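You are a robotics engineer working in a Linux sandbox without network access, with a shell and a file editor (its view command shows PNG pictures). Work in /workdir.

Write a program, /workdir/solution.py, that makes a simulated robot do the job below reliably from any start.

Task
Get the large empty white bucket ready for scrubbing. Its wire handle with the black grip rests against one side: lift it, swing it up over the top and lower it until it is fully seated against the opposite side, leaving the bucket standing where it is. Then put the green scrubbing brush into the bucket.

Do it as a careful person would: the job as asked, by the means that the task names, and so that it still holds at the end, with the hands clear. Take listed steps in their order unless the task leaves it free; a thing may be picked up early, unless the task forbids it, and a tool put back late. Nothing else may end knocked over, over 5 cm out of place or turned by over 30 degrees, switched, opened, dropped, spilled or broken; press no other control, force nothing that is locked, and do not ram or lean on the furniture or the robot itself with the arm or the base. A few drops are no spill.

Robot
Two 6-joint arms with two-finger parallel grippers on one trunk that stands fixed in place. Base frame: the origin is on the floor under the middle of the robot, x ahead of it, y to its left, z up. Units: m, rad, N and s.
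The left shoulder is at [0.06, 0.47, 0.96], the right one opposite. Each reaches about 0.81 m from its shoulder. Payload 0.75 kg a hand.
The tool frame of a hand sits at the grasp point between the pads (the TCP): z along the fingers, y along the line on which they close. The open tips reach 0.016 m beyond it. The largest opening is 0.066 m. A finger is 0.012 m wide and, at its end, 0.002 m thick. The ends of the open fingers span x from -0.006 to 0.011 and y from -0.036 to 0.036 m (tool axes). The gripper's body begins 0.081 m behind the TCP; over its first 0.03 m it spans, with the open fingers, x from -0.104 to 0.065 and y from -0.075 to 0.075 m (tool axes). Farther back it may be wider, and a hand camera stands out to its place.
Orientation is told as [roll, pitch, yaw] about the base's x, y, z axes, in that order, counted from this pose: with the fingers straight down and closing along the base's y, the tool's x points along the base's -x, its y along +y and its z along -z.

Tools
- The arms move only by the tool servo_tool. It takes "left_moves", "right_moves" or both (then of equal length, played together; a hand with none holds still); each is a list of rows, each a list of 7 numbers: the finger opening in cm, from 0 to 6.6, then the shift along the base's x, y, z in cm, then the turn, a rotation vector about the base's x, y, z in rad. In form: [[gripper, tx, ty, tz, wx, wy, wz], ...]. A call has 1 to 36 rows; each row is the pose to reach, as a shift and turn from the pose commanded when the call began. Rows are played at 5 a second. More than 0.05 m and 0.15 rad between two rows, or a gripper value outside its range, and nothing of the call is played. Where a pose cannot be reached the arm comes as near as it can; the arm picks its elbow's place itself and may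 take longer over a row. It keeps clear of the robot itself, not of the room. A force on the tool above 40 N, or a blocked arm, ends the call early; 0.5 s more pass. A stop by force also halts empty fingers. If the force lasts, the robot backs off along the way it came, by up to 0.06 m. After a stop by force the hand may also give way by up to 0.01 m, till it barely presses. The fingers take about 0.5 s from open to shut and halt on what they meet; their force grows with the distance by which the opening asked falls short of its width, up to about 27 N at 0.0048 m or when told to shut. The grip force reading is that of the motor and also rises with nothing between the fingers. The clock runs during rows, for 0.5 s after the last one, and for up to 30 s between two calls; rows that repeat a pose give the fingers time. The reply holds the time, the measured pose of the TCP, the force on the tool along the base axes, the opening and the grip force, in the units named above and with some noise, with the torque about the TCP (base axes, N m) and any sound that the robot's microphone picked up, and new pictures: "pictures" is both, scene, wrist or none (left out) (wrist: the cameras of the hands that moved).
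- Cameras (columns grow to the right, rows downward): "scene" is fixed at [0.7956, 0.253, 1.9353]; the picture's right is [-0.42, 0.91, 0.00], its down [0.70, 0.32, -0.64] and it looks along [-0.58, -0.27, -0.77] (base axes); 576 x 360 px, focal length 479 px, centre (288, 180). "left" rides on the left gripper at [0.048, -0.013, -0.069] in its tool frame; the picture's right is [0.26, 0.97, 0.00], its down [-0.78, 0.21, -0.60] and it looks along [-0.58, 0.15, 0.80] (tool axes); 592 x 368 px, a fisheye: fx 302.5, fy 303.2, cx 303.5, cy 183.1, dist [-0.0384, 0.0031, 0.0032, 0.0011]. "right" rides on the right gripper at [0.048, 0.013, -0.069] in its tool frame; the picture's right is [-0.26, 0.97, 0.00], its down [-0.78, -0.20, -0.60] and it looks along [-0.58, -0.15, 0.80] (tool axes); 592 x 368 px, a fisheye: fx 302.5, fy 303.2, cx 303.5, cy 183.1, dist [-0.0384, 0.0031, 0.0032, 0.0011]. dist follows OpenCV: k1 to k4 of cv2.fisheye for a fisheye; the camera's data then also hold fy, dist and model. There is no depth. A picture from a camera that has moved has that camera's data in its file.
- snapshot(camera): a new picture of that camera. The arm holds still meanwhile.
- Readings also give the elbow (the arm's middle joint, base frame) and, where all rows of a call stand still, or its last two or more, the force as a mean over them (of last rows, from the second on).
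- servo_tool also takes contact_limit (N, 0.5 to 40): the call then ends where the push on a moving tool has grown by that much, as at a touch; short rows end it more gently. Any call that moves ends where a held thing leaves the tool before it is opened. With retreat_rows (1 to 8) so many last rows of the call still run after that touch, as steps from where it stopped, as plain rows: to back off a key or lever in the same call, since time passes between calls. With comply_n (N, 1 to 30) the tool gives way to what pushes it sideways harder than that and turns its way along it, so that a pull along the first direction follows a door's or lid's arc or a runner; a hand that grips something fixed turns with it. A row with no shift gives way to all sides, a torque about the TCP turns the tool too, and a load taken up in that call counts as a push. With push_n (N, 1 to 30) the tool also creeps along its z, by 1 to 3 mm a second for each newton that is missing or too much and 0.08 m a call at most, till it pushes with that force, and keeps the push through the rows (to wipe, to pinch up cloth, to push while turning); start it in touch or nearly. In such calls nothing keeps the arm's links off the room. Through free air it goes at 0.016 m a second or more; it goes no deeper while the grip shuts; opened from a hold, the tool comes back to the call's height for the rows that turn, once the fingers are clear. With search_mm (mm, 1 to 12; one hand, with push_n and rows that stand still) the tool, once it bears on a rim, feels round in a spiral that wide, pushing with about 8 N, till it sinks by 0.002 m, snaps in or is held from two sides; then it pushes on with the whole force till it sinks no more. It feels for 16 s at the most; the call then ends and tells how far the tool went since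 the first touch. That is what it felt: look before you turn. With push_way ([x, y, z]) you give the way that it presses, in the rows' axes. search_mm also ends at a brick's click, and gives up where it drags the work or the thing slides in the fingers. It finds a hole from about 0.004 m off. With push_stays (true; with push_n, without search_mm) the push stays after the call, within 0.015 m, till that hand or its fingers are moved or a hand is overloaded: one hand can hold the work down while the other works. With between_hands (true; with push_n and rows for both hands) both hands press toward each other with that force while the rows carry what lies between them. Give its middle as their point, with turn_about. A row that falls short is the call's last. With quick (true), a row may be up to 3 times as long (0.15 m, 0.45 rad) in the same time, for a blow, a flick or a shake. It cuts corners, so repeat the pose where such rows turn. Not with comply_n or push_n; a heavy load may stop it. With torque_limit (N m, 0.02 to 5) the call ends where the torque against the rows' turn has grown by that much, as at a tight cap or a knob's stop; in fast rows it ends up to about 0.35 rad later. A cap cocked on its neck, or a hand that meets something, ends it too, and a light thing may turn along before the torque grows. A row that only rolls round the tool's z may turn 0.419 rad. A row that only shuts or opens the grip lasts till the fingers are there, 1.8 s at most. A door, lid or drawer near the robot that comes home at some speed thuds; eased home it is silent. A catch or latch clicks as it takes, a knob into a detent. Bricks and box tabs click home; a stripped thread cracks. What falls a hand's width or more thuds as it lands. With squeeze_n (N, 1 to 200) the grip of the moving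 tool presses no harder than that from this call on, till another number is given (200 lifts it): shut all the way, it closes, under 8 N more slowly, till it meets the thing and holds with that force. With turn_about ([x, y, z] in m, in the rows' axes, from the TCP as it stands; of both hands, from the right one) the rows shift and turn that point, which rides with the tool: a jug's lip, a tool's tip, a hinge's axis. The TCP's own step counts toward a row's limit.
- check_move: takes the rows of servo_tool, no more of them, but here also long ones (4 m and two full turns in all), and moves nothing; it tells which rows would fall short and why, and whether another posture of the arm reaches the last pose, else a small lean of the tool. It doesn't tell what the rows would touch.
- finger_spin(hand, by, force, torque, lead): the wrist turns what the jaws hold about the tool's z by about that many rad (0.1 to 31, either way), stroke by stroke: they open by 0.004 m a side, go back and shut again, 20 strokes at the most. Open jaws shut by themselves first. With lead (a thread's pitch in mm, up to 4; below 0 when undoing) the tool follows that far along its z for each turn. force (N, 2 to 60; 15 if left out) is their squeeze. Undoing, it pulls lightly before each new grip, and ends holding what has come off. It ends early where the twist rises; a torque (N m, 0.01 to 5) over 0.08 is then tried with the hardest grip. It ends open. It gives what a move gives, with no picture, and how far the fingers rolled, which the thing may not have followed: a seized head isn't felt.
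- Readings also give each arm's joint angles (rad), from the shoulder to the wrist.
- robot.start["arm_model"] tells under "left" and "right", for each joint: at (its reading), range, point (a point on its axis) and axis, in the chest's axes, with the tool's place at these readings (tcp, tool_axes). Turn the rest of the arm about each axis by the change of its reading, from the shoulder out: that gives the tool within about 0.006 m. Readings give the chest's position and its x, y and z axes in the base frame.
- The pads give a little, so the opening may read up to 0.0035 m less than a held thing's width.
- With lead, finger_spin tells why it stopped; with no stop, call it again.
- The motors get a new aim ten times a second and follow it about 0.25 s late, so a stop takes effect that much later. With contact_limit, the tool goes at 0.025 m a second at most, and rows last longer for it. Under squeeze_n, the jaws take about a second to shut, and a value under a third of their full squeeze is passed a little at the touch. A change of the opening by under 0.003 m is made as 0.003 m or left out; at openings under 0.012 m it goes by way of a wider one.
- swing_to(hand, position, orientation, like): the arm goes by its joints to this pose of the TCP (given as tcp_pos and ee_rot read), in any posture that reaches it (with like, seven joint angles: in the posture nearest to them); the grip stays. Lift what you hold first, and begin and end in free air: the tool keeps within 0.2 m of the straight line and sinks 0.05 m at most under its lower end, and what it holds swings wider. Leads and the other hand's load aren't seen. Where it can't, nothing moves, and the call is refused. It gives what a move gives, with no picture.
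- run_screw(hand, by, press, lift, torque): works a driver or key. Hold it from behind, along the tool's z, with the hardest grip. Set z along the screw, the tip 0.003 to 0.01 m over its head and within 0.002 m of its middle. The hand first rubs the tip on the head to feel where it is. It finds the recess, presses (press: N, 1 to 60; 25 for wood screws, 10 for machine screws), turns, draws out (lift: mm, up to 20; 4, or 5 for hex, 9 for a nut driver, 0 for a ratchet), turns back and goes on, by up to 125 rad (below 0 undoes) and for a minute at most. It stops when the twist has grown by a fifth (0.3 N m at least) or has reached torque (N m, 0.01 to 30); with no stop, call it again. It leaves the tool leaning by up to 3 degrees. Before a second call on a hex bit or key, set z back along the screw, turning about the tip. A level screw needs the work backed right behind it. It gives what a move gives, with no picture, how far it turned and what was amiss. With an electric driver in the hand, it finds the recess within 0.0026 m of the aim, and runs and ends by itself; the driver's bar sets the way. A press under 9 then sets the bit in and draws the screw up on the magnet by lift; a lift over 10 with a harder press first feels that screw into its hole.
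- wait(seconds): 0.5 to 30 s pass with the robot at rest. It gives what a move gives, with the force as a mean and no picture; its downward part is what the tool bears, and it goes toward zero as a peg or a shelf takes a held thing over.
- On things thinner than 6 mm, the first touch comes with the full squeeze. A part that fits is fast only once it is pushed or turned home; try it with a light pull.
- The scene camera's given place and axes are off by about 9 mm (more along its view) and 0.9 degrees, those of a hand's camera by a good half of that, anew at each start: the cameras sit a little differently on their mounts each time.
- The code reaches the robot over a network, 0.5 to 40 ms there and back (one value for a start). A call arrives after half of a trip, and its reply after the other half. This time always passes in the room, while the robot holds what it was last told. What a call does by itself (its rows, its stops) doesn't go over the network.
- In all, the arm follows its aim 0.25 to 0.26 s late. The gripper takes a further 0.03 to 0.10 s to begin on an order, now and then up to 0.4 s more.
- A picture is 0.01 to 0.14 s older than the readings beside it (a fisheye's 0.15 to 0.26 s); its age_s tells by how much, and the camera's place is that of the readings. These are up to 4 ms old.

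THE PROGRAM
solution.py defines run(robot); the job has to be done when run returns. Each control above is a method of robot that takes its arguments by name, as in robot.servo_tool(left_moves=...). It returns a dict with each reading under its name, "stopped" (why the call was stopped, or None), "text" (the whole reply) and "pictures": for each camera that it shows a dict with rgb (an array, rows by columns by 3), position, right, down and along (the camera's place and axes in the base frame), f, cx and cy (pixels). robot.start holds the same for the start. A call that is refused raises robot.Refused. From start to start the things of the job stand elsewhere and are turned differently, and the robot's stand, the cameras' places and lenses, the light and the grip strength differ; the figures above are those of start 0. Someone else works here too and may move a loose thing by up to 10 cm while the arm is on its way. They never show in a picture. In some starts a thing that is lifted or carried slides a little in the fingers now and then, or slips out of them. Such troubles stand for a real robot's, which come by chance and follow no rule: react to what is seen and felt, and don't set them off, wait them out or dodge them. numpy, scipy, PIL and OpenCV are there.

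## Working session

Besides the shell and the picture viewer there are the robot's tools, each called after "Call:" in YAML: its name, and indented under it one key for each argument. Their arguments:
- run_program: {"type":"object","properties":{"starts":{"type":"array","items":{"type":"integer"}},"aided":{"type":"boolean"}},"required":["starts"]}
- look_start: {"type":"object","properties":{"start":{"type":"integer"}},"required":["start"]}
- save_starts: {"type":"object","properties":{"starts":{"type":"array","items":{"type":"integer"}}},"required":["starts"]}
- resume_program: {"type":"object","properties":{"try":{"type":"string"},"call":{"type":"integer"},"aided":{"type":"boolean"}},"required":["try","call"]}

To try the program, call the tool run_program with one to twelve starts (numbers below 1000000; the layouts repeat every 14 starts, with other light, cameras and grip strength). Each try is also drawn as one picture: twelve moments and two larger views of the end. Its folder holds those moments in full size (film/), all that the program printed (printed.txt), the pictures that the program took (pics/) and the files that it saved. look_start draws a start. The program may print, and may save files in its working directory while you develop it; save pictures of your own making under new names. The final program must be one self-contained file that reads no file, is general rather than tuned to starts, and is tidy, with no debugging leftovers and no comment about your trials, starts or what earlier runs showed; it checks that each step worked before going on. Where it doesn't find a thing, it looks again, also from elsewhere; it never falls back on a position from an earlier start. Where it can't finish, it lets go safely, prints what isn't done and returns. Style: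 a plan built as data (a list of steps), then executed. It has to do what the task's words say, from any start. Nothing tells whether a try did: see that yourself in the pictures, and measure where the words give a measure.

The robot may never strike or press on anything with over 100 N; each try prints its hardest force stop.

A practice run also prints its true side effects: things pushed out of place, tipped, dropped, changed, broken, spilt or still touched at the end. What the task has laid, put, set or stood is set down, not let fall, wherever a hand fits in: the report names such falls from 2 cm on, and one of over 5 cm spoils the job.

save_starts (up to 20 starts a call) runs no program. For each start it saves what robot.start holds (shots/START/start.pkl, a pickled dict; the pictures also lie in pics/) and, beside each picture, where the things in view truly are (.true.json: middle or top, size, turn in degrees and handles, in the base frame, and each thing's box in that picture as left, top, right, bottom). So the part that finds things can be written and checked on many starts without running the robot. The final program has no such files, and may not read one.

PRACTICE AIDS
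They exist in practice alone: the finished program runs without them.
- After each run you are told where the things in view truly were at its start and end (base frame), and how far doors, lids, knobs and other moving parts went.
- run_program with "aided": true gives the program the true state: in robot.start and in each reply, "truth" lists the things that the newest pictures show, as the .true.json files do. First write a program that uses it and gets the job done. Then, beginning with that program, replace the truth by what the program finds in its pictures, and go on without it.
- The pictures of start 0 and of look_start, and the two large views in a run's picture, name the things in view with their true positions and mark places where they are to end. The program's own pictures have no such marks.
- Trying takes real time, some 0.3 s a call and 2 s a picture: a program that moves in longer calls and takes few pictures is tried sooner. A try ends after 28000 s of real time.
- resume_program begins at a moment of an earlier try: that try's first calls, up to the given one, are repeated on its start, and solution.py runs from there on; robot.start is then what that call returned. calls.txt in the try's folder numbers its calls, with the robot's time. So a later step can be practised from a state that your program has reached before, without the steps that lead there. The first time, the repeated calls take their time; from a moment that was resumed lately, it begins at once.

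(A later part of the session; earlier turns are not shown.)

```bash
cd /workdir && cat src/a_kin.py src/b_motion.py
```

```text
import copy
import itertools
from collections import Counter
from dataclasses import dataclass
from typing import Callable

import cv2
import numpy as np
from scipy.ndimage import minimum_filter, uniform_filter1d
from scipy.spatial.transform import Rotation

# ----------------------------------------------------------------------------
# Geometry helpers
# ----------------------------------------------------------------------------
X, Y, Z = np.eye(3)


def unit(v):
    v = np.asarray(v, float)
    return v / (np.linalg.norm(v, axis=-1, keepdims=True) + 1e-12)


def norm(v):
    return np.linalg.norm(v, axis=-1)


def wrap(angle):
    return (angle + np.pi) % (2 * np.pi) - np.pi


def turn(axis, angle):
    """Rotation matrices about base axis 0, 1 or 2, for any array of angles."""
    angle = np.asarray(angle, float)
    i, j = (axis + 1) % 3, (axis + 2) % 3
    m = np.zeros(angle.shape + (3, 3))
    m[..., axis, axis] = 1
    m[..., i, i] = m[..., j, j] = np.cos(angle)
    m[..., j, i] = np.sin(angle)
    m[..., i, j] = -m[..., j, i]
    return m


def from_rotvec(w):
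    return cv2.Rodrigues(np.array(w, float))[0]


def to_rotvec(m):
    return Rotation.from_matrix(m).as_rotvec()


def frame(z, y):
    """Axes with the given z, and y as near to the given one as can be."""
    z = unit(z)
    y = unit(y - z * np.sum(z * y, -1, keepdims=True))
    y, z = np.broadcast_arrays(y, z)
    return np.stack([np.cross(y, z), y, z], -1)


def apply(axes, v):
    return np.einsum('...ij,...j->...i', axes, v)


# ----------------------------------------------------------------------------
# The arms: kinematics and shape
# ----------------------------------------------------------------------------
SHOULDER = {'left': np.array([0.06, 0.47, 0.96]), 'right': np.array([0.06, -0.47, 0.96])}
READING_SIGN = {'left': np.array([-1, 1, 1, -1, 1, -1]), 'right': np.ones(6)}
OTHER = {'left': 'right', 'right': 'left'}
UPPER_ARM, FOREARM, HAND, ELBOW_BEND = 0.30585, 0.3, 0.2, 0.19595
JOINT_LOW = np.array([-3.054, -1.815, 0.035, -3.054, -1.8326, -3.054])
JOINT_HIGH = np.array([3.054, 1.2217, 3.1067, 3.054, 2.199, 3.054])
FINGERS_DOWN = np.diag([-1.0, 1.0, -1.0])
FINGERTIP = np.array([0.0039, 0.0, 0.016])
OPEN = 0.066


def forward(hand, q):
    """TCP, tool axes, elbow and wrist for joint angles (..., 6)."""
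    q = np.moveaxis(np.asarray(q, float), -1, 0)
    base = turn(2, q[0])
    elbow = SHOULDER[hand] + (base @ turn(1, q[1] + ELBOW_BEND))[..., 2] * UPPER_ARM
    axes = base @ turn(1, q[1] + q[2])
    wrist = elbow + axes[..., 2] * FOREARM
    axes = axes @ turn(2, q[3]) @ turn(1, q[4]) @ turn(2, q[5])
    return wrist + axes[..., 2] * HAND, axes, elbow, wrist


def inverse(hand, tcp, axes, flip):
    """Joint angles for tool poses (flip: sign of the wrist's bend), and how far they are from any limit."""
    w = tcp - axes[..., 2] * HAND - SHOULDER[hand]
    d = np.clip(norm(w), 0.05, UPPER_ARM + FOREARM - 1e-5)
    q0 = np.arctan2(w[..., 1], w[..., 0])
    q1 = (np.arctan2(norm(w[..., :2]), w[..., 2]) - ELBOW_BEND
          - np.arccos((UPPER_ARM ** 2 + d ** 2 - FOREARM ** 2) / (2 * UPPER_ARM * d)))
    bend = np.pi - np.arccos((UPPER_ARM ** 2 + FOREARM ** 2 - d ** 2) / (2 * UPPER_ARM * FOREARM))
    m = np.swapaxes(turn(2, q0) @ turn(1, q1 + bend + ELBOW_BEND), -1, -2) @ axes
    q = np.stack([q0, q1, bend + ELBOW_BEND,
                  np.arctan2(flip * m[..., 1, 2], flip * m[..., 0, 2]),
                  flip * np.arccos(np.clip(m[..., 2, 2], -1, 1)),
                  np.arctan2(flip * m[..., 2, 1], -flip * m[..., 2, 0])], -1)
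    room = np.minimum(q - JOINT_LOW, JOINT_HIGH - q).min(-1)
    return q, np.minimum.reduce([room, bend - 0.2, abs(q[..., 4]) - 0.15, 3 * (norm(w[..., :2]) - 0.07)])


def hand_spheres(hand, gap):
    """Spheres (x, y, z, radius) in tool axes that cover the hand."""
    side = np.sign(SHOULDER[hand][1])
    body = [[0.002, y, -0.088, 0.024] for y in (-0.058, -0.03, 0, 0.03, 0.058)]
    body += [[0.054, -0.013 * side, -0.077, 0.016], [0.04, -0.013 * side, -0.1, 0.018],
             [-0.078, 0, -0.112, 0.03], [-0.04, 0, -0.112, 0.02],
             [0, 0, -0.12, 0.032], [0, 0, -0.16, 0.03], [0, 0, -0.2, 0.034]]
    for s in (-1, 1):
        body += [[0, s * (gap / 2 + 0.016), -0.05, 0.024], [0.002, s * (gap / 2 + 0.009), -0.015, 0.013],
                 [0.004, s * (gap / 2 + 0.003), 0.009, 0.007]]
    return np.array(body)


def arm_spheres(hand, q, tool):
    """Centres (..., n, 3) and radii (n) of the spheres that cover the arm and the given tool spheres."""
    tcp, axes, elbow, wrist = forward(hand, q)
    along = np.linspace(0, 1, 9)[:-1, None]
    fore = elbow[..., None, :] + (wrist - elbow)[..., None, :] * along
    upper = SHOULDER[hand] + (elbow - SHOULDER[hand])[..., None, :] * along[5::2]
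    held = tcp[..., None, :] + tool[:, :3] @ np.swapaxes(axes, -1, -2)
    return np.concatenate([upper, fore, held], -2), np.r_[0.05, 0.05, 0.045, 0.04, [0.031] * 6, tool[:, 3]]


# ----------------------------------------------------------------------------
# Obstacles and paths
# ----------------------------------------------------------------------------
TABLE = 0.86
BUCKET_HEIGHT, RIM_RADIUS, FOOT_RADIUS, WALL_SLOPE = 0.265, 0.140, 0.1043, 0.1174


def outside(*gaps):
    """Distance to a solid from the distances to each of its faces."""
    gaps = np.stack(np.broadcast_arrays(*gaps), -1)
    return norm(np.maximum(gaps, 0)) + np.minimum(gaps.max(-1), 0)


def room_distance(p):
    """Distance to the bench, the things along its back, and the robot's pole and pedestals."""
    x, y, z = np.moveaxis(p, -1, 0)
    return np.minimum.reduce([
        z - TABLE,
        outside(0.62 - x, 0.02 - y, z - 1.0),
        outside(0.52 - x, 0.5 - y, z - 1.08),
        np.hypot(x + 0.1, y) - 0.05,
        outside(np.hypot(x - 0.06, abs(y) - 0.47) - 0.07, z - 0.97)])


def bucket_distance(p, centre, hollow=False):
    """Distance to the bucket: to its wall alone, or to a solid that also holds its lowered handle."""
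    r, z = norm(p[..., :2] - centre), p[..., 2] - TABLE
    wall = FOOT_RADIUS + np.clip(z, 0, BUCKET_HEIGHT) * (RIM_RADIUS - FOOT_RADIUS) / BUCKET_HEIGHT
    if hollow:
        return outside(abs(r - wall + 0.003) - 0.003, z - BUCKET_HEIGHT)
    return outside(r - wall - 0.015, z - BUCKET_HEIGHT)


def sphere_distance(p, centres, radii):
    return (norm(p[..., None, :] - centres) - radii).min(-1)


def joint_line(a, b, step):
    n = max(1, int(np.ceil(abs(b - a).max() / step)))
    return a + (b - a) * np.linspace(0, 1, n + 1)[:, None]


def plan_path(start, goal, clearance, margin=0.03):
    """Corner points of a joint path that keeps the margin, as far as its two ends allow; None if there is none."""
    rng = np.random.default_rng(0)
    ends = np.array([start, goal])
    at_ends = clearance(ends)

    def free(a, b):
        line = joint_line(a, b, 0.04)
        needed = np.minimum((at_ends - 0.004 + 0.06 * norm(line[:, None] - ends)).min(1), margin)
        flips = line[1:][line[1:, 4] * line[:-1, 4] <= 0]
        bent = forward('left', line)[3] - SHOULDER['left']
        return ((clearance(line) >= needed).all() and (norm(bent[:, :2]) > 0.05).all()
                and (len(flips) == 0 or clearance(flips).min() > 2 * margin))

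    if free(start, goal):
        return [start, goal]
    best, shortest = None, np.inf
    for spread in np.repeat([0.25, 0.4, 0.6, 0.9], 150):
        corners = [start, goal] if rng.random() < 0.6 else [start + (goal - start) * rng.random()]
        corners = [q + rng.normal(size=6) * spread * [0.7, 0.7, 0.7, 1, 1, 1] - [0, spread * 0.5, 0, 0, 0, 0]
                   for q in corners]
        path = [start] + [np.clip(q, JOINT_LOW + [0.1, 0.1, 0.5, 0.1, 0.1, 0.1], JOINT_HIGH - 0.1)
                          for q in corners] + [goal]
        length = sum(norm(b - a) for a, b in zip(path, path[1:]))
        if length < shortest and min(abs(q[4]) for q in path[1:-1]) > 0.3 and all(map(free, path, path[1:])):
            best, shortest = path, length
        if best is not None and rng.random() < 0.01:
            break
    return best


# ----------------------------------------------------------------------------
# Driving an arm
# ----------------------------------------------------------------------------
class Trouble(Exception):
    """A step did not go as it should."""


class Arm:
    """Drives one arm by its joints, making up for the errors of their readings and for the way they trail."""

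    def __init__(self, robot, hand):
        self.robot, self.hand = robot, hand
        self.reading = robot.start
        self.error = np.zeros(6)
        self.learnt_lag = np.zeros((2, 6))
        self.home = self.aim = self.read_q
        self.gap = OPEN
        self.load = np.zeros((0, 4))

    @property
    def read_q(self):
        return np.array(self.reading[self.hand + '_joint angles'])[[0, 1, 3, 4, 5, 6]] * READING_SIGN[self.hand]

    @property
    def q(self):
        return self.read_q + self.error

    @property
    def pose(self):
        return forward(self.hand, self.q)[:2]

    @property
    def opening(self):
        return self.reading[self.hand + '_finger_gap']

    @property
    def has_brush(self):
        return self.gap == 0 and 0.011 < self.opening < 0.034

    def spheres(self, q=None):
        tool = np.vstack([hand_spheres(self.hand, self.opening), self.load])
        return arm_spheres(self.hand, self.q if q is None else q, tool)

    def lag(self, q):
        """How far each joint rests from its command after turning up (row 0) or down (row 1)."""
        tcp, _, elbow, wrist = forward(self.hand, q)
        lever = ((tcp + elbow + wrist) / 3 - SHOULDER[self.hand]) @ [np.cos(q[0]), np.sin(q[0]), 0]
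        return self.learnt_lag + np.array([[-0.002, -0.0075 + 0.035 * lever, -0.001, -0.003, -0.002, -0.002],
                                           [0.004, 0.0105 + 0.09 * lever, 0.012, 0.002, 0.007, 0.004]])

    def _play(self, aims, gaps, **options):
        """Plays joint aims as rows of servo_tool; False if the arm was stopped."""
        while len(aims):
            tcp, axes = forward(self.hand, np.vstack([self.aim, aims[:36]]))[:2]
            turns = to_rotvec(axes[1:] @ axes[0].T)
            n = int(np.argmax(np.r_[norm(turns) > 2.5, True]))
            rows = np.c_[np.clip(gaps[:n] * 100, 0, 6.6), (tcp[1:n + 1] - tcp[0]) * 100, turns[:n]]
            self.reading = self.robot.servo_tool(**{self.hand + '_moves': rows.tolist()}, **options)
            self.aim, self.gap, aims, gaps = aims[n - 1], gaps[n - 1], aims[n:], gaps[n:]
            if self.reading['stopped'] or 'out of reach' in self.reading['text']:
                self.aim = self.read_q
                return False
        return True

    def follow(self, path, step=0.01, gaps=None, **options):
        """Follows postures (and finger openings) by about a step (m) each row; False if it was stopped."""
        gaps = np.full(len(path), self.gap) if gaps is None else gaps
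        corners = np.vstack([np.r_[self.read_q, self.gap], np.c_[path - self.error, gaps]])
        fine = np.vstack([corners[:1]] + [joint_line(a, b, 0.003)[1:] for a, b in zip(corners, corners[1:])])
        tcp, axes = forward(self.hand, fine[:, :6])[:2]
        turns = norm(to_rotvec(axes[1:] @ np.swapaxes(axes[:-1], 1, 2)))
        way = np.cumsum(np.maximum(norm(np.diff(tcp, axis=0)) / step, turns / min(6 * step, 0.1)))
        rows = fine[np.r_[1 + np.searchsorted(way, np.linspace(0, way[-1], int(way[-1]) + 2)[1:-1]), -1]]
        aims, at, aim, moved = [], self.read_q, np.r_[self.aim, self.gap], np.zeros(6)
        for row in rows:
            q, lag = row[:6], self.lag(row[:6])
            due = abs(q - at) > 0.0015
            moved = np.where(due, np.where((q - at) * moved > 0, moved, 0) + q - at, moved)
            new = np.r_[np.where(due, q - np.where(q > at, lag[0], lag[1]), aim[:6]), row[6]]
            tcp, axes = forward(self.hand, [aim[:6], new[:6]])[:2]
            parts = int(max(norm(tcp[1] - tcp[0]) / 0.04, norm(to_rotvec(axes[1] @ axes[0].T)) / 0.13)) + 1
            aims.extend(np.linspace(aim, new, parts + 1)[1:])
            at, aim = np.where(due, q, at), new
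        aims = np.array(aims)
        if not self._play(aims[:, :6], aims[:, 6], **options):
            return False
        left_over = np.clip(self.read_q - rows[-1, :6], -0.008, 0.008)
        self.learnt_lag += 0.3 * left_over * np.array([moved > 0.003, moved < -0.003])
        return True

    def swing(self, q):
        """One short hop with swing_to, which also fixes the commanded pose; False if it was stopped."""
        q = q - self.error
        tcp, axes = forward(self.hand, q)[:2]
        self.reading = self.robot.swing_to(
            hand=self.hand, position=tcp.tolist(),
            orientation=Rotation.from_matrix(axes @ FINGERS_DOWN).as_euler('xyz').tolist(),
            like=np.insert(q * READING_SIGN[self.hand], 2, 0).tolist())
        self.aim = self.read_q if self.reading['stopped'] else q
        return not self.reading['stopped']

    def travel(self, goal, clearance, step=0.03):
        """Goes to a posture through free air; where the wrist is nearly straight, it swings."""
        corners = plan_path(self.q, goal, clearance)
        if corners is None:
            raise Trouble(f'the {self.hand} arm finds no free way')
        path = np.vstack([joint_line(a, b, 0.02)[1:] for a, b in zip(corners, corners[1:])])
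        straight = abs(path[:, 4] - self.error[4]) < 0.1
        for part in np.split(np.arange(len(path)), np.flatnonzero(np.diff(straight)) + 1):
            if straight[part[0]]:
                done = self.swing(path[min(part[-1] + 1, len(path) - 1)])
            else:
                done = self.follow(path[part], step)
            if not done or abs(self.q - path[part[-1]]).max() > 0.2:
                raise Trouble(f'the {self.hand} arm was stopped on its way')

    def trace(self, tcp, axes, step=0.01, gaps=None, **options):
        """Follows tool poses that lie close together, with the wrist bent as it is now."""
        path, room = inverse(self.hand, tcp, axes, np.sign(self.q[4]))
        if room.min() < -0.05 or abs(np.diff(np.vstack([self.q, path]), axis=0)).max() > 0.6:
            raise Trouble(f'a pose is beyond the {self.hand} arm')
        if not self.follow(path, step, gaps, **options):
            raise Trouble(f'the {self.hand} arm was stopped')

    def move(self, tcp, axes, step=0.01, within=None):
        """Goes straight to a tool pose; with a tolerance, it corrects what is left a few times."""
        for _ in range(3):
            here, now = self.pose
            part = np.linspace(0, 1, 11)[1:, None]
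            between = Rotation.from_rotvec(part * to_rotvec(axes @ now.T)).as_matrix() @ now
            self.trace(here + (tcp - here) * part, between, step)
            if within is None or norm(self.pose[0] - tcp) < within:
                break

    def grip(self, gap, **options):
        self._play(np.array([self.aim] * 3), np.full(3, gap), **options)
```

```bash
cd /workdir && cat src/c_vision.py src/d_bucket.py
```

```text
# ----------------------------------------------------------------------------
# Cameras and the fitting of outlines
# ----------------------------------------------------------------------------
class Lens:
    """Maps between camera axes and pixels, for a pinhole or a fisheye."""

    def __init__(self, picture):
        self.focal = np.array([picture['f'], picture.get('fy', picture['f'])])
        self.centre = np.array([picture['cx'], picture['cy']])
        self.dist = picture['dist'] if picture.get('model') == 'fisheye' else None

    def _warp(self, angle):
        return angle * np.polyval([*self.dist[::-1], 1], angle * angle)

    def pixels(self, p):
        if self.dist is None:
            return p[..., :2] / np.maximum(p[..., 2:], 1e-6) * self.focal + self.centre
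        r = norm(p[..., :2]) + 1e-12
        return p[..., :2] * (self._warp(np.arctan2(r, p[..., 2])) / r)[..., None] * self.focal + self.centre

    def rays(self, pixels):
        m = (pixels - self.centre) / self.focal
        r = norm(m)[..., None]
        angle = np.arctan(r) if self.dist is None else r.copy()
        for _ in range(0 if self.dist is None else 8):
            angle -= self._warp(angle) - r
        return np.concatenate([unit(m) * np.sin(angle), np.cos(angle)], -1)


def sample(image, pixels):
    flat = pixels.reshape(-1, 2).astype(np.float32)
    grid = np.vstack([flat, np.zeros((-len(flat) % 1024, 2), np.float32)]).reshape(-1, 1024, 2)
    values = cv2.remap(image, grid, None, cv2.INTER_LINEAR, borderMode=cv2.BORDER_REPLICATE)
    return values.reshape(-1, *image.shape[2:])[:len(flat)].reshape(pixels.shape[:-1] + image.shape[2:])


def even_tones(rgb):
    """Smoothed picture in which an edge in the shade counts about as much as one in the light."""
    return cv2.GaussianBlur(np.sqrt(rgb.astype(np.float32) + 8) / 5, (0, 0), 0.7)


def edges_across(image, pixels, normals, reach, polarity):
    """Offsets and strengths of the best edges along each normal (polarity 1: brighter ahead, 0: either way)."""
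    s = np.arange(-reach - 1, reach + 1.01, 0.5)
    line = pixels[:, None] + s[:, None] * normals[:, None]
    sideways = (normals[:, ::-1] * [-1, 1])[:, None]
    values = sum(sample(image, line + k * sideways) for k in (-2, -0.7, 0.7, 2)) / 4
    step = values[:, 2:] - values[:, :-2]
    step = np.where(polarity[:, None] * step.mean(-1) < 0, 0, np.sqrt((step * step).mean(-1)))
    a, b, c = step[:, :-2], step[:, 1:-1], step[:, 2:]
    peaks = np.where((b >= a) & (b > c), b, 0)
    offsets = s[2:-2] + 0.5 * np.clip(0.5 * (a - c) / np.minimum(a - 2 * b + c, -1e-9), -1, 1)
    best = np.argsort(-peaks, 1)[:, :7]
    peaks = np.take_along_axis(peaks, best, 1)
    return np.take_along_axis(offsets, best, 1), np.clip((peaks - 0.006) / (peaks + 0.025), 0, 1)


@dataclass
class Fit:
    x: np.ndarray
    information: np.ndarray
    quality: float = 0.0
    support: float = -np.inf


def guess_steps(step, cov, slope, offsets, strength, weight, sigma, count=300):
    """Draws changes of the parameters by pairing a few points with edges, each in keeping with those before it."""
    rng, chance = np.random.default_rng(0), weight * strength.max(1) + 1e-9
    steps, cov = np.tile(step, (count, 1)), np.tile(cov, (count, 1, 1))
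    for i in rng.choice(len(slope), (14, count), p=chance / chance.sum()):
        gain = apply(cov, slope[i])
        variance = (gain * slope[i]).sum(1) + sigma ** 2
        misses = offsets[i] - (steps * slope[i]).sum(1)[:, None]
        odds = strength[i] * np.exp(-0.25 * misses ** 2 / variance[:, None])
        miss = misses[np.arange(count), (odds / rng.exponential(size=odds.shape)).argmax(1)]
        share = gain * ((odds.max(1) > 0.05) / variance)[:, None]
        steps += share * miss[:, None]
        cov -= share[:, :, None] * gain[:, None]
    return steps


def align(image, blind, outline, project, mean, information, reaches, start=None):
    """Finds the parameters that lay an outline on a picture's edges, given a Gaussian prior.

    outline(x) gives points, the steps between them, polarities and weights; project(x, points) gives pixels.
    """
    x, size = np.array(mean if start is None else start), len(mean)
    for reach in reaches:
        points, tangents, polarity, weight = outline(x)
        pixels = project(x, points)
        seen = (sample(blind, pixels) < 0.5) & (weight > 0)
        if seen.sum() < 12:
            return Fit(mean, information)
        points, tangents, polarity, weight, pixels = (v[seen] for v in (points, tangents, polarity, weight, pixels))
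        along = (project(x, points + tangents * 0.01) - pixels) * 100
        normals, weight = unit(along)[:, ::-1] * [1, -1], weight * np.minimum(norm(along) / 4, 1.5)
        offsets, strength = edges_across(image, pixels, normals, reach, polarity)
        strength *= sample(blind, pixels[:, None] + offsets[..., None] * normals[:, None]) < 0.5
        slope = np.stack([((project(x + e * 1e-5, points) - pixels) * normals).sum(1) * 1e5 for e in np.eye(size)], 1)
        pull = information @ (mean - x)

        def judge(steps, sigma):
            match = strength * np.exp(-0.5 * (((steps @ slope.T)[..., None] - offsets) / sigma) ** 2)
            away = x + steps - mean
            return match.max(-1) @ weight - 0.5 * ((away @ information) * away).sum(1), match

        sigma, steps = max(0.8, reach / 14), np.zeros((1, size))
        if reach > 3:
            guesses = guess_steps(mean - x, np.linalg.inv(information), slope, offsets, strength, weight, sigma)
            steps = np.vstack([steps, guesses[np.argsort(-judge(guesses, 1.5 * sigma)[0])[:24]]])
        for s in sigma * np.array([2.5, 2, 1.5, 1.2, 1, 1, 1]):
            match = judge(steps, s)[1]
            w = match.max(-1) * weight / s ** 2
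            hessian = (slope.T * w[:, None]) @ slope + information
            target = offsets[np.arange(len(points)), match.argmax(-1)]
            steps = np.linalg.solve(hessian, ((w * target) @ slope + pull)[..., None])[..., 0]
        score, match = judge(steps, sigma)
        best = score.argmax()
        x = x + steps[best]
    return Fit(x, hessian[best], match[best].max(-1) @ weight / weight.sum(), score[best] - 0.3 * weight.sum())


# ----------------------------------------------------------------------------
# The hand cameras, placed by the fingertips that they see
# ----------------------------------------------------------------------------
def finger_edges(side, gap):
    """Front and rear corner of a fingertip, and the directions of the edges that run back from them."""
    return (np.array([0.0088, side * (gap / 2 + 0.0022), 0.016]), np.array([-0.001, side * gap / 2, 0.016]),
            np.array([0.207, side * 0.418, -1]), np.array([-0.36, side * 0.1, -1]))


def finger_outline(gap):
    points, tangents = [], []
    for side in (-1, 1):
        front, rear, front_way, rear_way = finger_edges(side, gap)
        points += [front + np.linspace(0.002, 0.022, 12)[:, None] * front_way,
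                   rear + np.linspace(0.002, 0.008, 8)[:, None] * X,
                   rear + np.linspace(0.003, 0.035, 12)[:, None] * rear_way]
        tangents += [np.tile(side * front_way, (12, 1)), np.tile(side * X, (8, 1)), np.tile(-side * rear_way, (12, 1))]
    return np.vstack(points), 0.0013 * np.vstack(tangents), np.ones(64), np.ones(64)


def nominal_mount(hand):
    side = np.sign(SHOULDER[hand][1])
    axes = frame([-0.577, 0.153 * side, 0.802], np.cross([-0.577, 0.153 * side, 0.802], [0.256 * side, 0.967, 0]))
    return np.array([0.048, -0.013 * side, -0.069]), axes


def shifted(pose, change):
    return pose[0] + change[:3], from_rotvec(change[3:]) @ pose[1]


def find_mount(hand, picture, gap):
    """Position and axes of a hand's camera in the tool frame."""
    lens, mount = Lens(picture), nominal_mount(hand)
    information = np.diag([0, 0, 0, 1, 1, 1]) / 0.005 ** 2
    information[:3, :3] = mount[1] @ np.diag(np.array([0.0032, 0.0032, 0.008]) ** -2) @ mount[1].T

    def project(x, points):
        position, axes = shifted(mount, x)
        return lens.pixels((points - position) @ axes)

    fit = align(even_tones(picture['rgb']), np.zeros(picture['rgb'].shape[:2], np.float32),
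                lambda x: finger_outline(gap), project, np.zeros(6), information, (36, 16, 6, 3))
    return shifted(mount, fit.x), fit.quality


def blind_spots(lens, shape, mount=None, gap=None):
    """1 at the picture's border and, for a hand's camera, where the fingers are in the way."""
    blind = np.zeros(shape, np.uint8)
    if mount is not None:
        back = np.linspace(0, 0.075, 10)[:, None]
        for side in (-1, 1):
            front, rear, front_way, rear_way = finger_edges(side, gap)
            edge = np.vstack([front + back[::-1] * front_way, rear + back * rear_way])
            edge = lens.pixels((edge - mount[0]) @ mount[1])
            far = shape[1] / 2 + side * 600
            corners = np.vstack([edge, [[edge[-1, 0], 600], [far, 600], [far, edge[0, 1]]]])
            cv2.fillPoly(blind, [corners.round().astype(np.int32)], 1)
        blind[norm(np.indices(shape)[::-1].transpose(1, 2, 0) - lens.centre) > 300] = 1
        blind = cv2.dilate(blind, np.ones((9, 9), np.uint8))
    blind[:2] = blind[-2:] = blind[:, :2] = blind[:, -2:] = 1
    return blind.astype(np.float32)


# ----------------------------------------------------------------------------
# The bucket, in its own frame: origin under its middle, x toward the side
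# where the grip rests at first (the spout is opposite), y along the hinge
# ----------------------------------------------------------------------------
HINGE_HEIGHT, WIRE_RADIUS, WIRE_THICKNESS = 0.245, 0.1466, 0.0018
GRIP_RADIUS, GRIP_HALF_LENGTH, GRIP_THICKNESS, GRIP_END = 0.146, 0.042, 0.0103, 0.0086
BEAD_RADIUS, BEAD_HEIGHT, BEAD_SIZE = 0.1375, 0.2618, np.array([0.0027, 0.0027, 0.0035])
LIP_RADIUS, LIP_HEIGHT = 0.139, 0.2534
SPOUT_DEPTH, SPOUT_WIDTH = 0.0102, 0.4425
RESTING, SEATED = -0.052, np.pi + 0.052


def handle_axes(angle):
    """Directions from the hinge to the grip, and in which the grip moves as the handle's angle grows."""
    c, s = np.cos(angle), np.sin(angle)
    return np.stack([c, 0 * c, s], -1), np.stack([-s, 0 * c, c], -1)


def in_sight(points, eye, inset):
    """Whether the line from each point to the eye misses the bucket's body, taken as a solid."""
    way = eye - points
    steps = np.minimum(np.geomspace(0.004, 0.32, 28), norm(way)[:, None])
    p = points[:, None] + unit(way)[:, None] * steps[..., None]
    z = p[..., 2]
    radius = np.where(z > LIP_HEIGHT, RIM_RADIUS, FOOT_RADIUS + WALL_SLOPE * z)
    return ~((norm(p[..., :2]) < radius - inset) & (z > 0) & (z < BUCKET_HEIGHT - inset)).any(1)


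def wall_sides(eye):
    """Outward directions (..., 2, 3) at which the wall turns away from an eye, and whether it does at all."""
    spread = np.arccos(np.clip((FOOT_RADIUS + WALL_SLOPE * eye[..., 2]) / norm(eye[..., :2]), -1, 1))
    azimuth = np.arctan2(eye[..., 1], eye[..., 0])[..., None] + spread[..., None] * [-1, 1]
    return turn(2, azimuth)[..., 0], spread > 0.2


def body_outline(eye):
    """Parts of the body's outline as seen from an eye: points, steps to the next point, and weights."""
    def spout(a):
        return SPOUT_DEPTH * np.clip(1 - abs(wrap(a - np.pi)) / SPOUT_WIDTH, 0, 1) ** 1.22

    azimuth, pitch = np.linspace(-np.pi, np.pi, 120, endpoint=False, retstep=True)
    out = turn(2, azimuth)[..., 0]
    around = np.cross(Z, out) * pitch * BEAD_RADIUS
    along = around + out * (spout(azimuth + pitch / 2) - spout(azimuth - pitch / 2))[:, None]
    bead = out * (BEAD_RADIUS + spout(azimuth))[:, None] + BEAD_HEIGHT * Z
    skin = BEAD_SIZE * unit(BEAD_SIZE * np.cross(along, eye - bead))
    lip = out * (LIP_RADIUS + spout(azimuth))[:, None] + LIP_HEIGHT * Z
    foot = out[::2] * FOOT_RADIUS + 0.002 * Z
    near = out @ eye > RIM_RADIUS
    steep = eye[2] - BEAD_HEIGHT > 2 * (out @ eye - RIM_RADIUS)
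    parts = [(bead - skin, along, 1.0 * near),
             (bead + skin, along, np.where(near, 0.7 * steep, in_sight(bead + skin, eye, 0.003))),
             (lip, along, 0.7 * (near & ~steep)),
             (foot, 1.5 * around[::2], 0.7 * in_sight(foot, eye, 0.001))]
    sides, seen = wall_sides(eye)
    for side in sides:
        way = side * WALL_SLOPE + Z
        parts.append((side * FOOT_RADIUS + np.arange(0.015, 0.225, 0.01)[:, None] * way, 0.01 * way, 1.0 * seen))
    return parts


def handle_outline(eye):
    """Parts of the outline of the handle at angle 0, about its hinge."""
    middle = X * GRIP_RADIUS
    across = unit(np.cross(eye - middle, Y))
    toward = np.cross(Y, across)
    along, arc = np.linspace(-0.9, 0.9, 14)[:, None], np.linspace(-1.2, 1.2, 8)[:, None]
    parts = []
    for side in (-1, 1):
        thickness = GRIP_THICKNESS + (GRIP_END - GRIP_THICKNESS) * along ** 2
        parts.append((middle + along * GRIP_HALF_LENGTH * Y + side * thickness * across, 0.006 * Y, 1.5))
        end = middle + side * GRIP_HALF_LENGTH * Y
        bulge = -toward * np.sign((eye - end) @ Y * side) * np.sign((eye - end) @ toward)
        parts.append((end + GRIP_END * (np.sin(arc) * across + np.cos(arc) * bulge),
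                      0.003 * (np.cos(arc) * across - np.sin(arc) * bulge), 2.0))
        wire = turn(2, side * np.linspace(0.36, 1.4, 24))[..., 0] * WIRE_RADIUS
        way = np.cross(Z, unit(wire)) * 0.0066
        parts += [(wire + k * WIRE_THICKNESS * unit(np.cross(way, eye - wire)), way, 0.6) for k in (-1, 1)]
    return parts


def bucket_outline(eye, angle, handle_weight=1.0):
    """Outline for align; a fourth coordinate of 1 marks points that are given about the handle's hinge."""
    raised = turn(1, -angle)
    parts = [(p, t, w, 0) for p, t, w in body_outline(eye)]
    parts += [(p, t, w * handle_weight * in_sight(p @ raised.T + HINGE_HEIGHT * Z, eye, 0), 1)
              for p, t, w in handle_outline((eye - HINGE_HEIGHT * Z) @ raised)]
    points = np.vstack([np.c_[p, np.full(len(p), mark)] for p, _, _, mark in parts])
    steps = np.vstack([np.c_[t + 0 * p, np.zeros(len(p))] for p, t, _, _ in parts])
    return points, steps, np.zeros(len(points)), np.concatenate([w + 0 * p[:, 0] for p, _, w, _ in parts])


def posed(points, angle):
    """Points of bucket_outline in the bucket's frame."""
    return np.where(points[:, 3:] > 0, points[:, :3] @ turn(1, angle) + HINGE_HEIGHT * Z, points[:, :3])


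def bucket_candidates(view, errors, count=6):
    """Places on the bench, best first, at which a bucket's rim and sides would lie on the picture's edges."""
    grid = np.stack(np.meshgrid(np.arange(0.22, 0.72, 0.006), np.arange(-0.4, 0.4, 0.006), TABLE), -1).reshape(-1, 3)
    out = turn(2, np.linspace(0, 2 * np.pi, 40, endpoint=False))[..., 0]
    sides = np.repeat(wall_sides(view.pose(errors)[0] - grid)[0], 7, axis=1)
    ways = sides * WALL_SLOPE + Z
    points = grid[:, None] + np.hstack([out * RIM_RADIUS + BEAD_HEIGHT * Z + 0 * grid[:, None],
                                        sides * FOOT_RADIUS + ways * np.tile(np.linspace(0.03, 0.2, 7), 2)[:, None]])
    pixels = view.pixels(errors, points)
    along = unit(view.pixels(errors, points + 1e-3 * np.hstack([np.cross(Z, out) + 0 * grid[:, None], ways])) - pixels)
    blur = max(1.5, 0.005 * view.lens.focal[0] / norm(view.pose(errors)[0] - [0.45, 0, 1.1]))
    smooth = cv2.GaussianBlur(view.tones.mean(2), (0, 0), blur)
    slope = sample(np.dstack(np.gradient(smooth)[::-1]) * (1 - view.blind[..., None]) * blur, pixels)
    across = abs(slope[..., 0] * along[..., 1] - slope[..., 1] * along[..., 0])
    score = (across / (norm(slope) + 1e-9)) ** 6 * across / (across + 0.03)
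    score = score.sum(1)
    found = []
    for _ in range(count):
        found.append(grid[score.argmax(), :2])
        score[norm(grid[:, :2] - found[-1]) < 0.025] = 0
    return found


# ----------------------------------------------------------------------------
# What is known: one Gaussian over the errors of the joints and the scene
# camera, the bucket's place and turn, and the handle's angle
# ----------------------------------------------------------------------------
ERRORS = {'left': np.arange(0, 6), 'right': np.arange(6, 12), 'scene': np.arange(12, 18)}
PLACE, HEADING, HANDLE = np.arange(18, 20), 20, 21
JOINT_ERROR = np.array([0.016, 0.02, 0.02, 0.04, 0.045, 0.04])


class View:
    """A picture, and its camera's pose as a function of that camera's errors."""

    def __init__(self, picture, arm=None, mount=None):
        self.rgb, self.lens = picture['rgb'], Lens(picture)
        self.name = arm.hand if arm else 'scene'
        self.q, self.mount = arm and arm.read_q, mount
        self.given = np.array(picture['position']), frame(picture['along'], picture['down'])
        self.tones = even_tones(self.rgb)
        self.green, self.is_green = greenness(self.rgb)
        self.blind = blind_spots(self.lens, self.rgb.shape[:2], mount, arm and arm.opening)

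    def pose(self, errors):
        if self.name == 'scene':
            return shifted(self.given, errors)
        tcp, axes = forward(self.name, self.q + errors)[:2]
        return tcp + axes @ self.mount[0], axes @ self.mount[1]

    def pixels(self, errors, points):
        position, axes = self.pose(errors)
        return self.lens.pixels((points - position) @ axes)


class Belief:
    def __init__(self):
        self.mean = np.zeros(22)
        self.mean[HANDLE] = RESTING
        self.cov = np.diag(np.r_[JOINT_ERROR, JOINT_ERROR, [0.007] * 3, [0.01] * 3, 0.03, 0.03, 0.2, 0.005] ** 2)
        self.last_q = {}
        self.quality, self.support = 0.0, -np.inf

    @property
    def centre(self):
        return self.mean[PLACE]

    def to_world(self, points, axes=np.eye(3)):
        """Carries points and axes from the bucket's frame to the base frame."""
        heading = turn(2, self.mean[HEADING])
        return points @ heading.T + np.r_[self.centre, TABLE], heading @ axes

    def loosen(self, index, sigma):
        self.cov[index, index] += np.square(sigma)

    def supposing(self, index, mean, sigma):
        """A copy in which some values are set anew."""
        new = copy.deepcopy(self)
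        new.mean[index] = mean
        new.cov[index] = new.cov[:, index] = 0
        new.loosen(index, sigma)
        return new

    def note(self, view):
        """Lets the joints' errors drift with the way that the arm has come since its last picture."""
        if view.name != 'scene':
            way = norm(view.q - self.last_q.get(view.name, view.q))
            self.last_q[view.name] = view.q
            self.loosen(ERRORS[view.name], JOINT_ERROR * min(0.05 + 0.25 * way, 0.55))

    def seeing(self, view, reaches=(24, 12, 6, 3), handle_weight=1.0, start=None):
        """A copy that has taken in the bucket's outline in a picture."""
        index = np.r_[ERRORS[view.name], PLACE, HEADING, HANDLE]

        def outline(x):
            eye = (view.pose(x[:6])[0] - [x[6], x[7], TABLE]) @ turn(2, x[8])
            return bucket_outline(eye, x[9], handle_weight)

        def project(x, points):
            return view.pixels(x[:6], posed(points, x[9]) @ turn(2, x[8]).T + [x[6], x[7], TABLE])

        before = self.cov[np.ix_(index, index)]
        prior = np.linalg.inv(before)
        fit = align(view.tones, view.blind, outline, project, self.mean[index], prior, reaches,
                    (start or self).mean[index])
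        gain = self.cov[:, index] @ prior
        new = copy.deepcopy(self)
        new.mean += gain @ (fit.x - self.mean[index])
        new.cov += gain @ (np.linalg.inv(prior + (fit.information - prior) / 6) - before) @ gain.T
        new.quality, new.support = fit.quality, fit.support
        return new


def best(beliefs):
    return max(beliefs, key=lambda belief: belief.support)


def locate_bucket(belief, view):
    """Searches a picture for the bucket's body anywhere on the bench."""
    return best(belief.supposing(PLACE, place, 0.02).seeing(view, (12, 6, 3), handle_weight=0)
                for place in bucket_candidates(view, belief.mean[ERRORS[view.name]]))


def orient_bucket(belief, view, centred):
    """Tries the handle all round a body that has been found; gives the best belief and its lead over the rest."""
    tries = [centred.supposing(HEADING, heading, 0.15).seeing(view, (10, 4))
             for heading in np.arange(0, 2 * np.pi, 0.2)]
    heading = best(tries).mean[HEADING]
    rival = best(t for t in tries if abs(wrap(t.mean[HEADING] - heading)) > 0.25)
    fresh = belief.supposing(PLACE, centred.centre, 0.02).supposing(HEADING, heading, 0.05)
    return fresh.seeing(view, (6, 3), start=best(tries)), best(tries).support - rival.support


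def recover_handle(body, view):
    """Tries the handle at all the angles at which it can stay, on a bucket whose turn is about known."""
    tries = []
    for (angle, loose), swerve in itertools.product(((RESTING, 0.01), (SEATED, 0.01), (1.4, 0.12), (1.75, 0.12)),
                                                    np.arange(-2, 3) * 0.2):
        guess = body.supposing(HEADING, body.mean[HEADING] + swerve, 0.15).supposing(HANDLE, angle, loose)
        tries.append(guess.seeing(view, (10, 4)))
        tries[-1].support -= 20 * np.sin(angle)  # a raised wire is easily mistaken for the rim
    found = best(tries)
    rival = best(t for t in tries if abs(t.mean[HANDLE] - found.mean[HANDLE]) > 0.8)
    return found, found.support - rival.support
```

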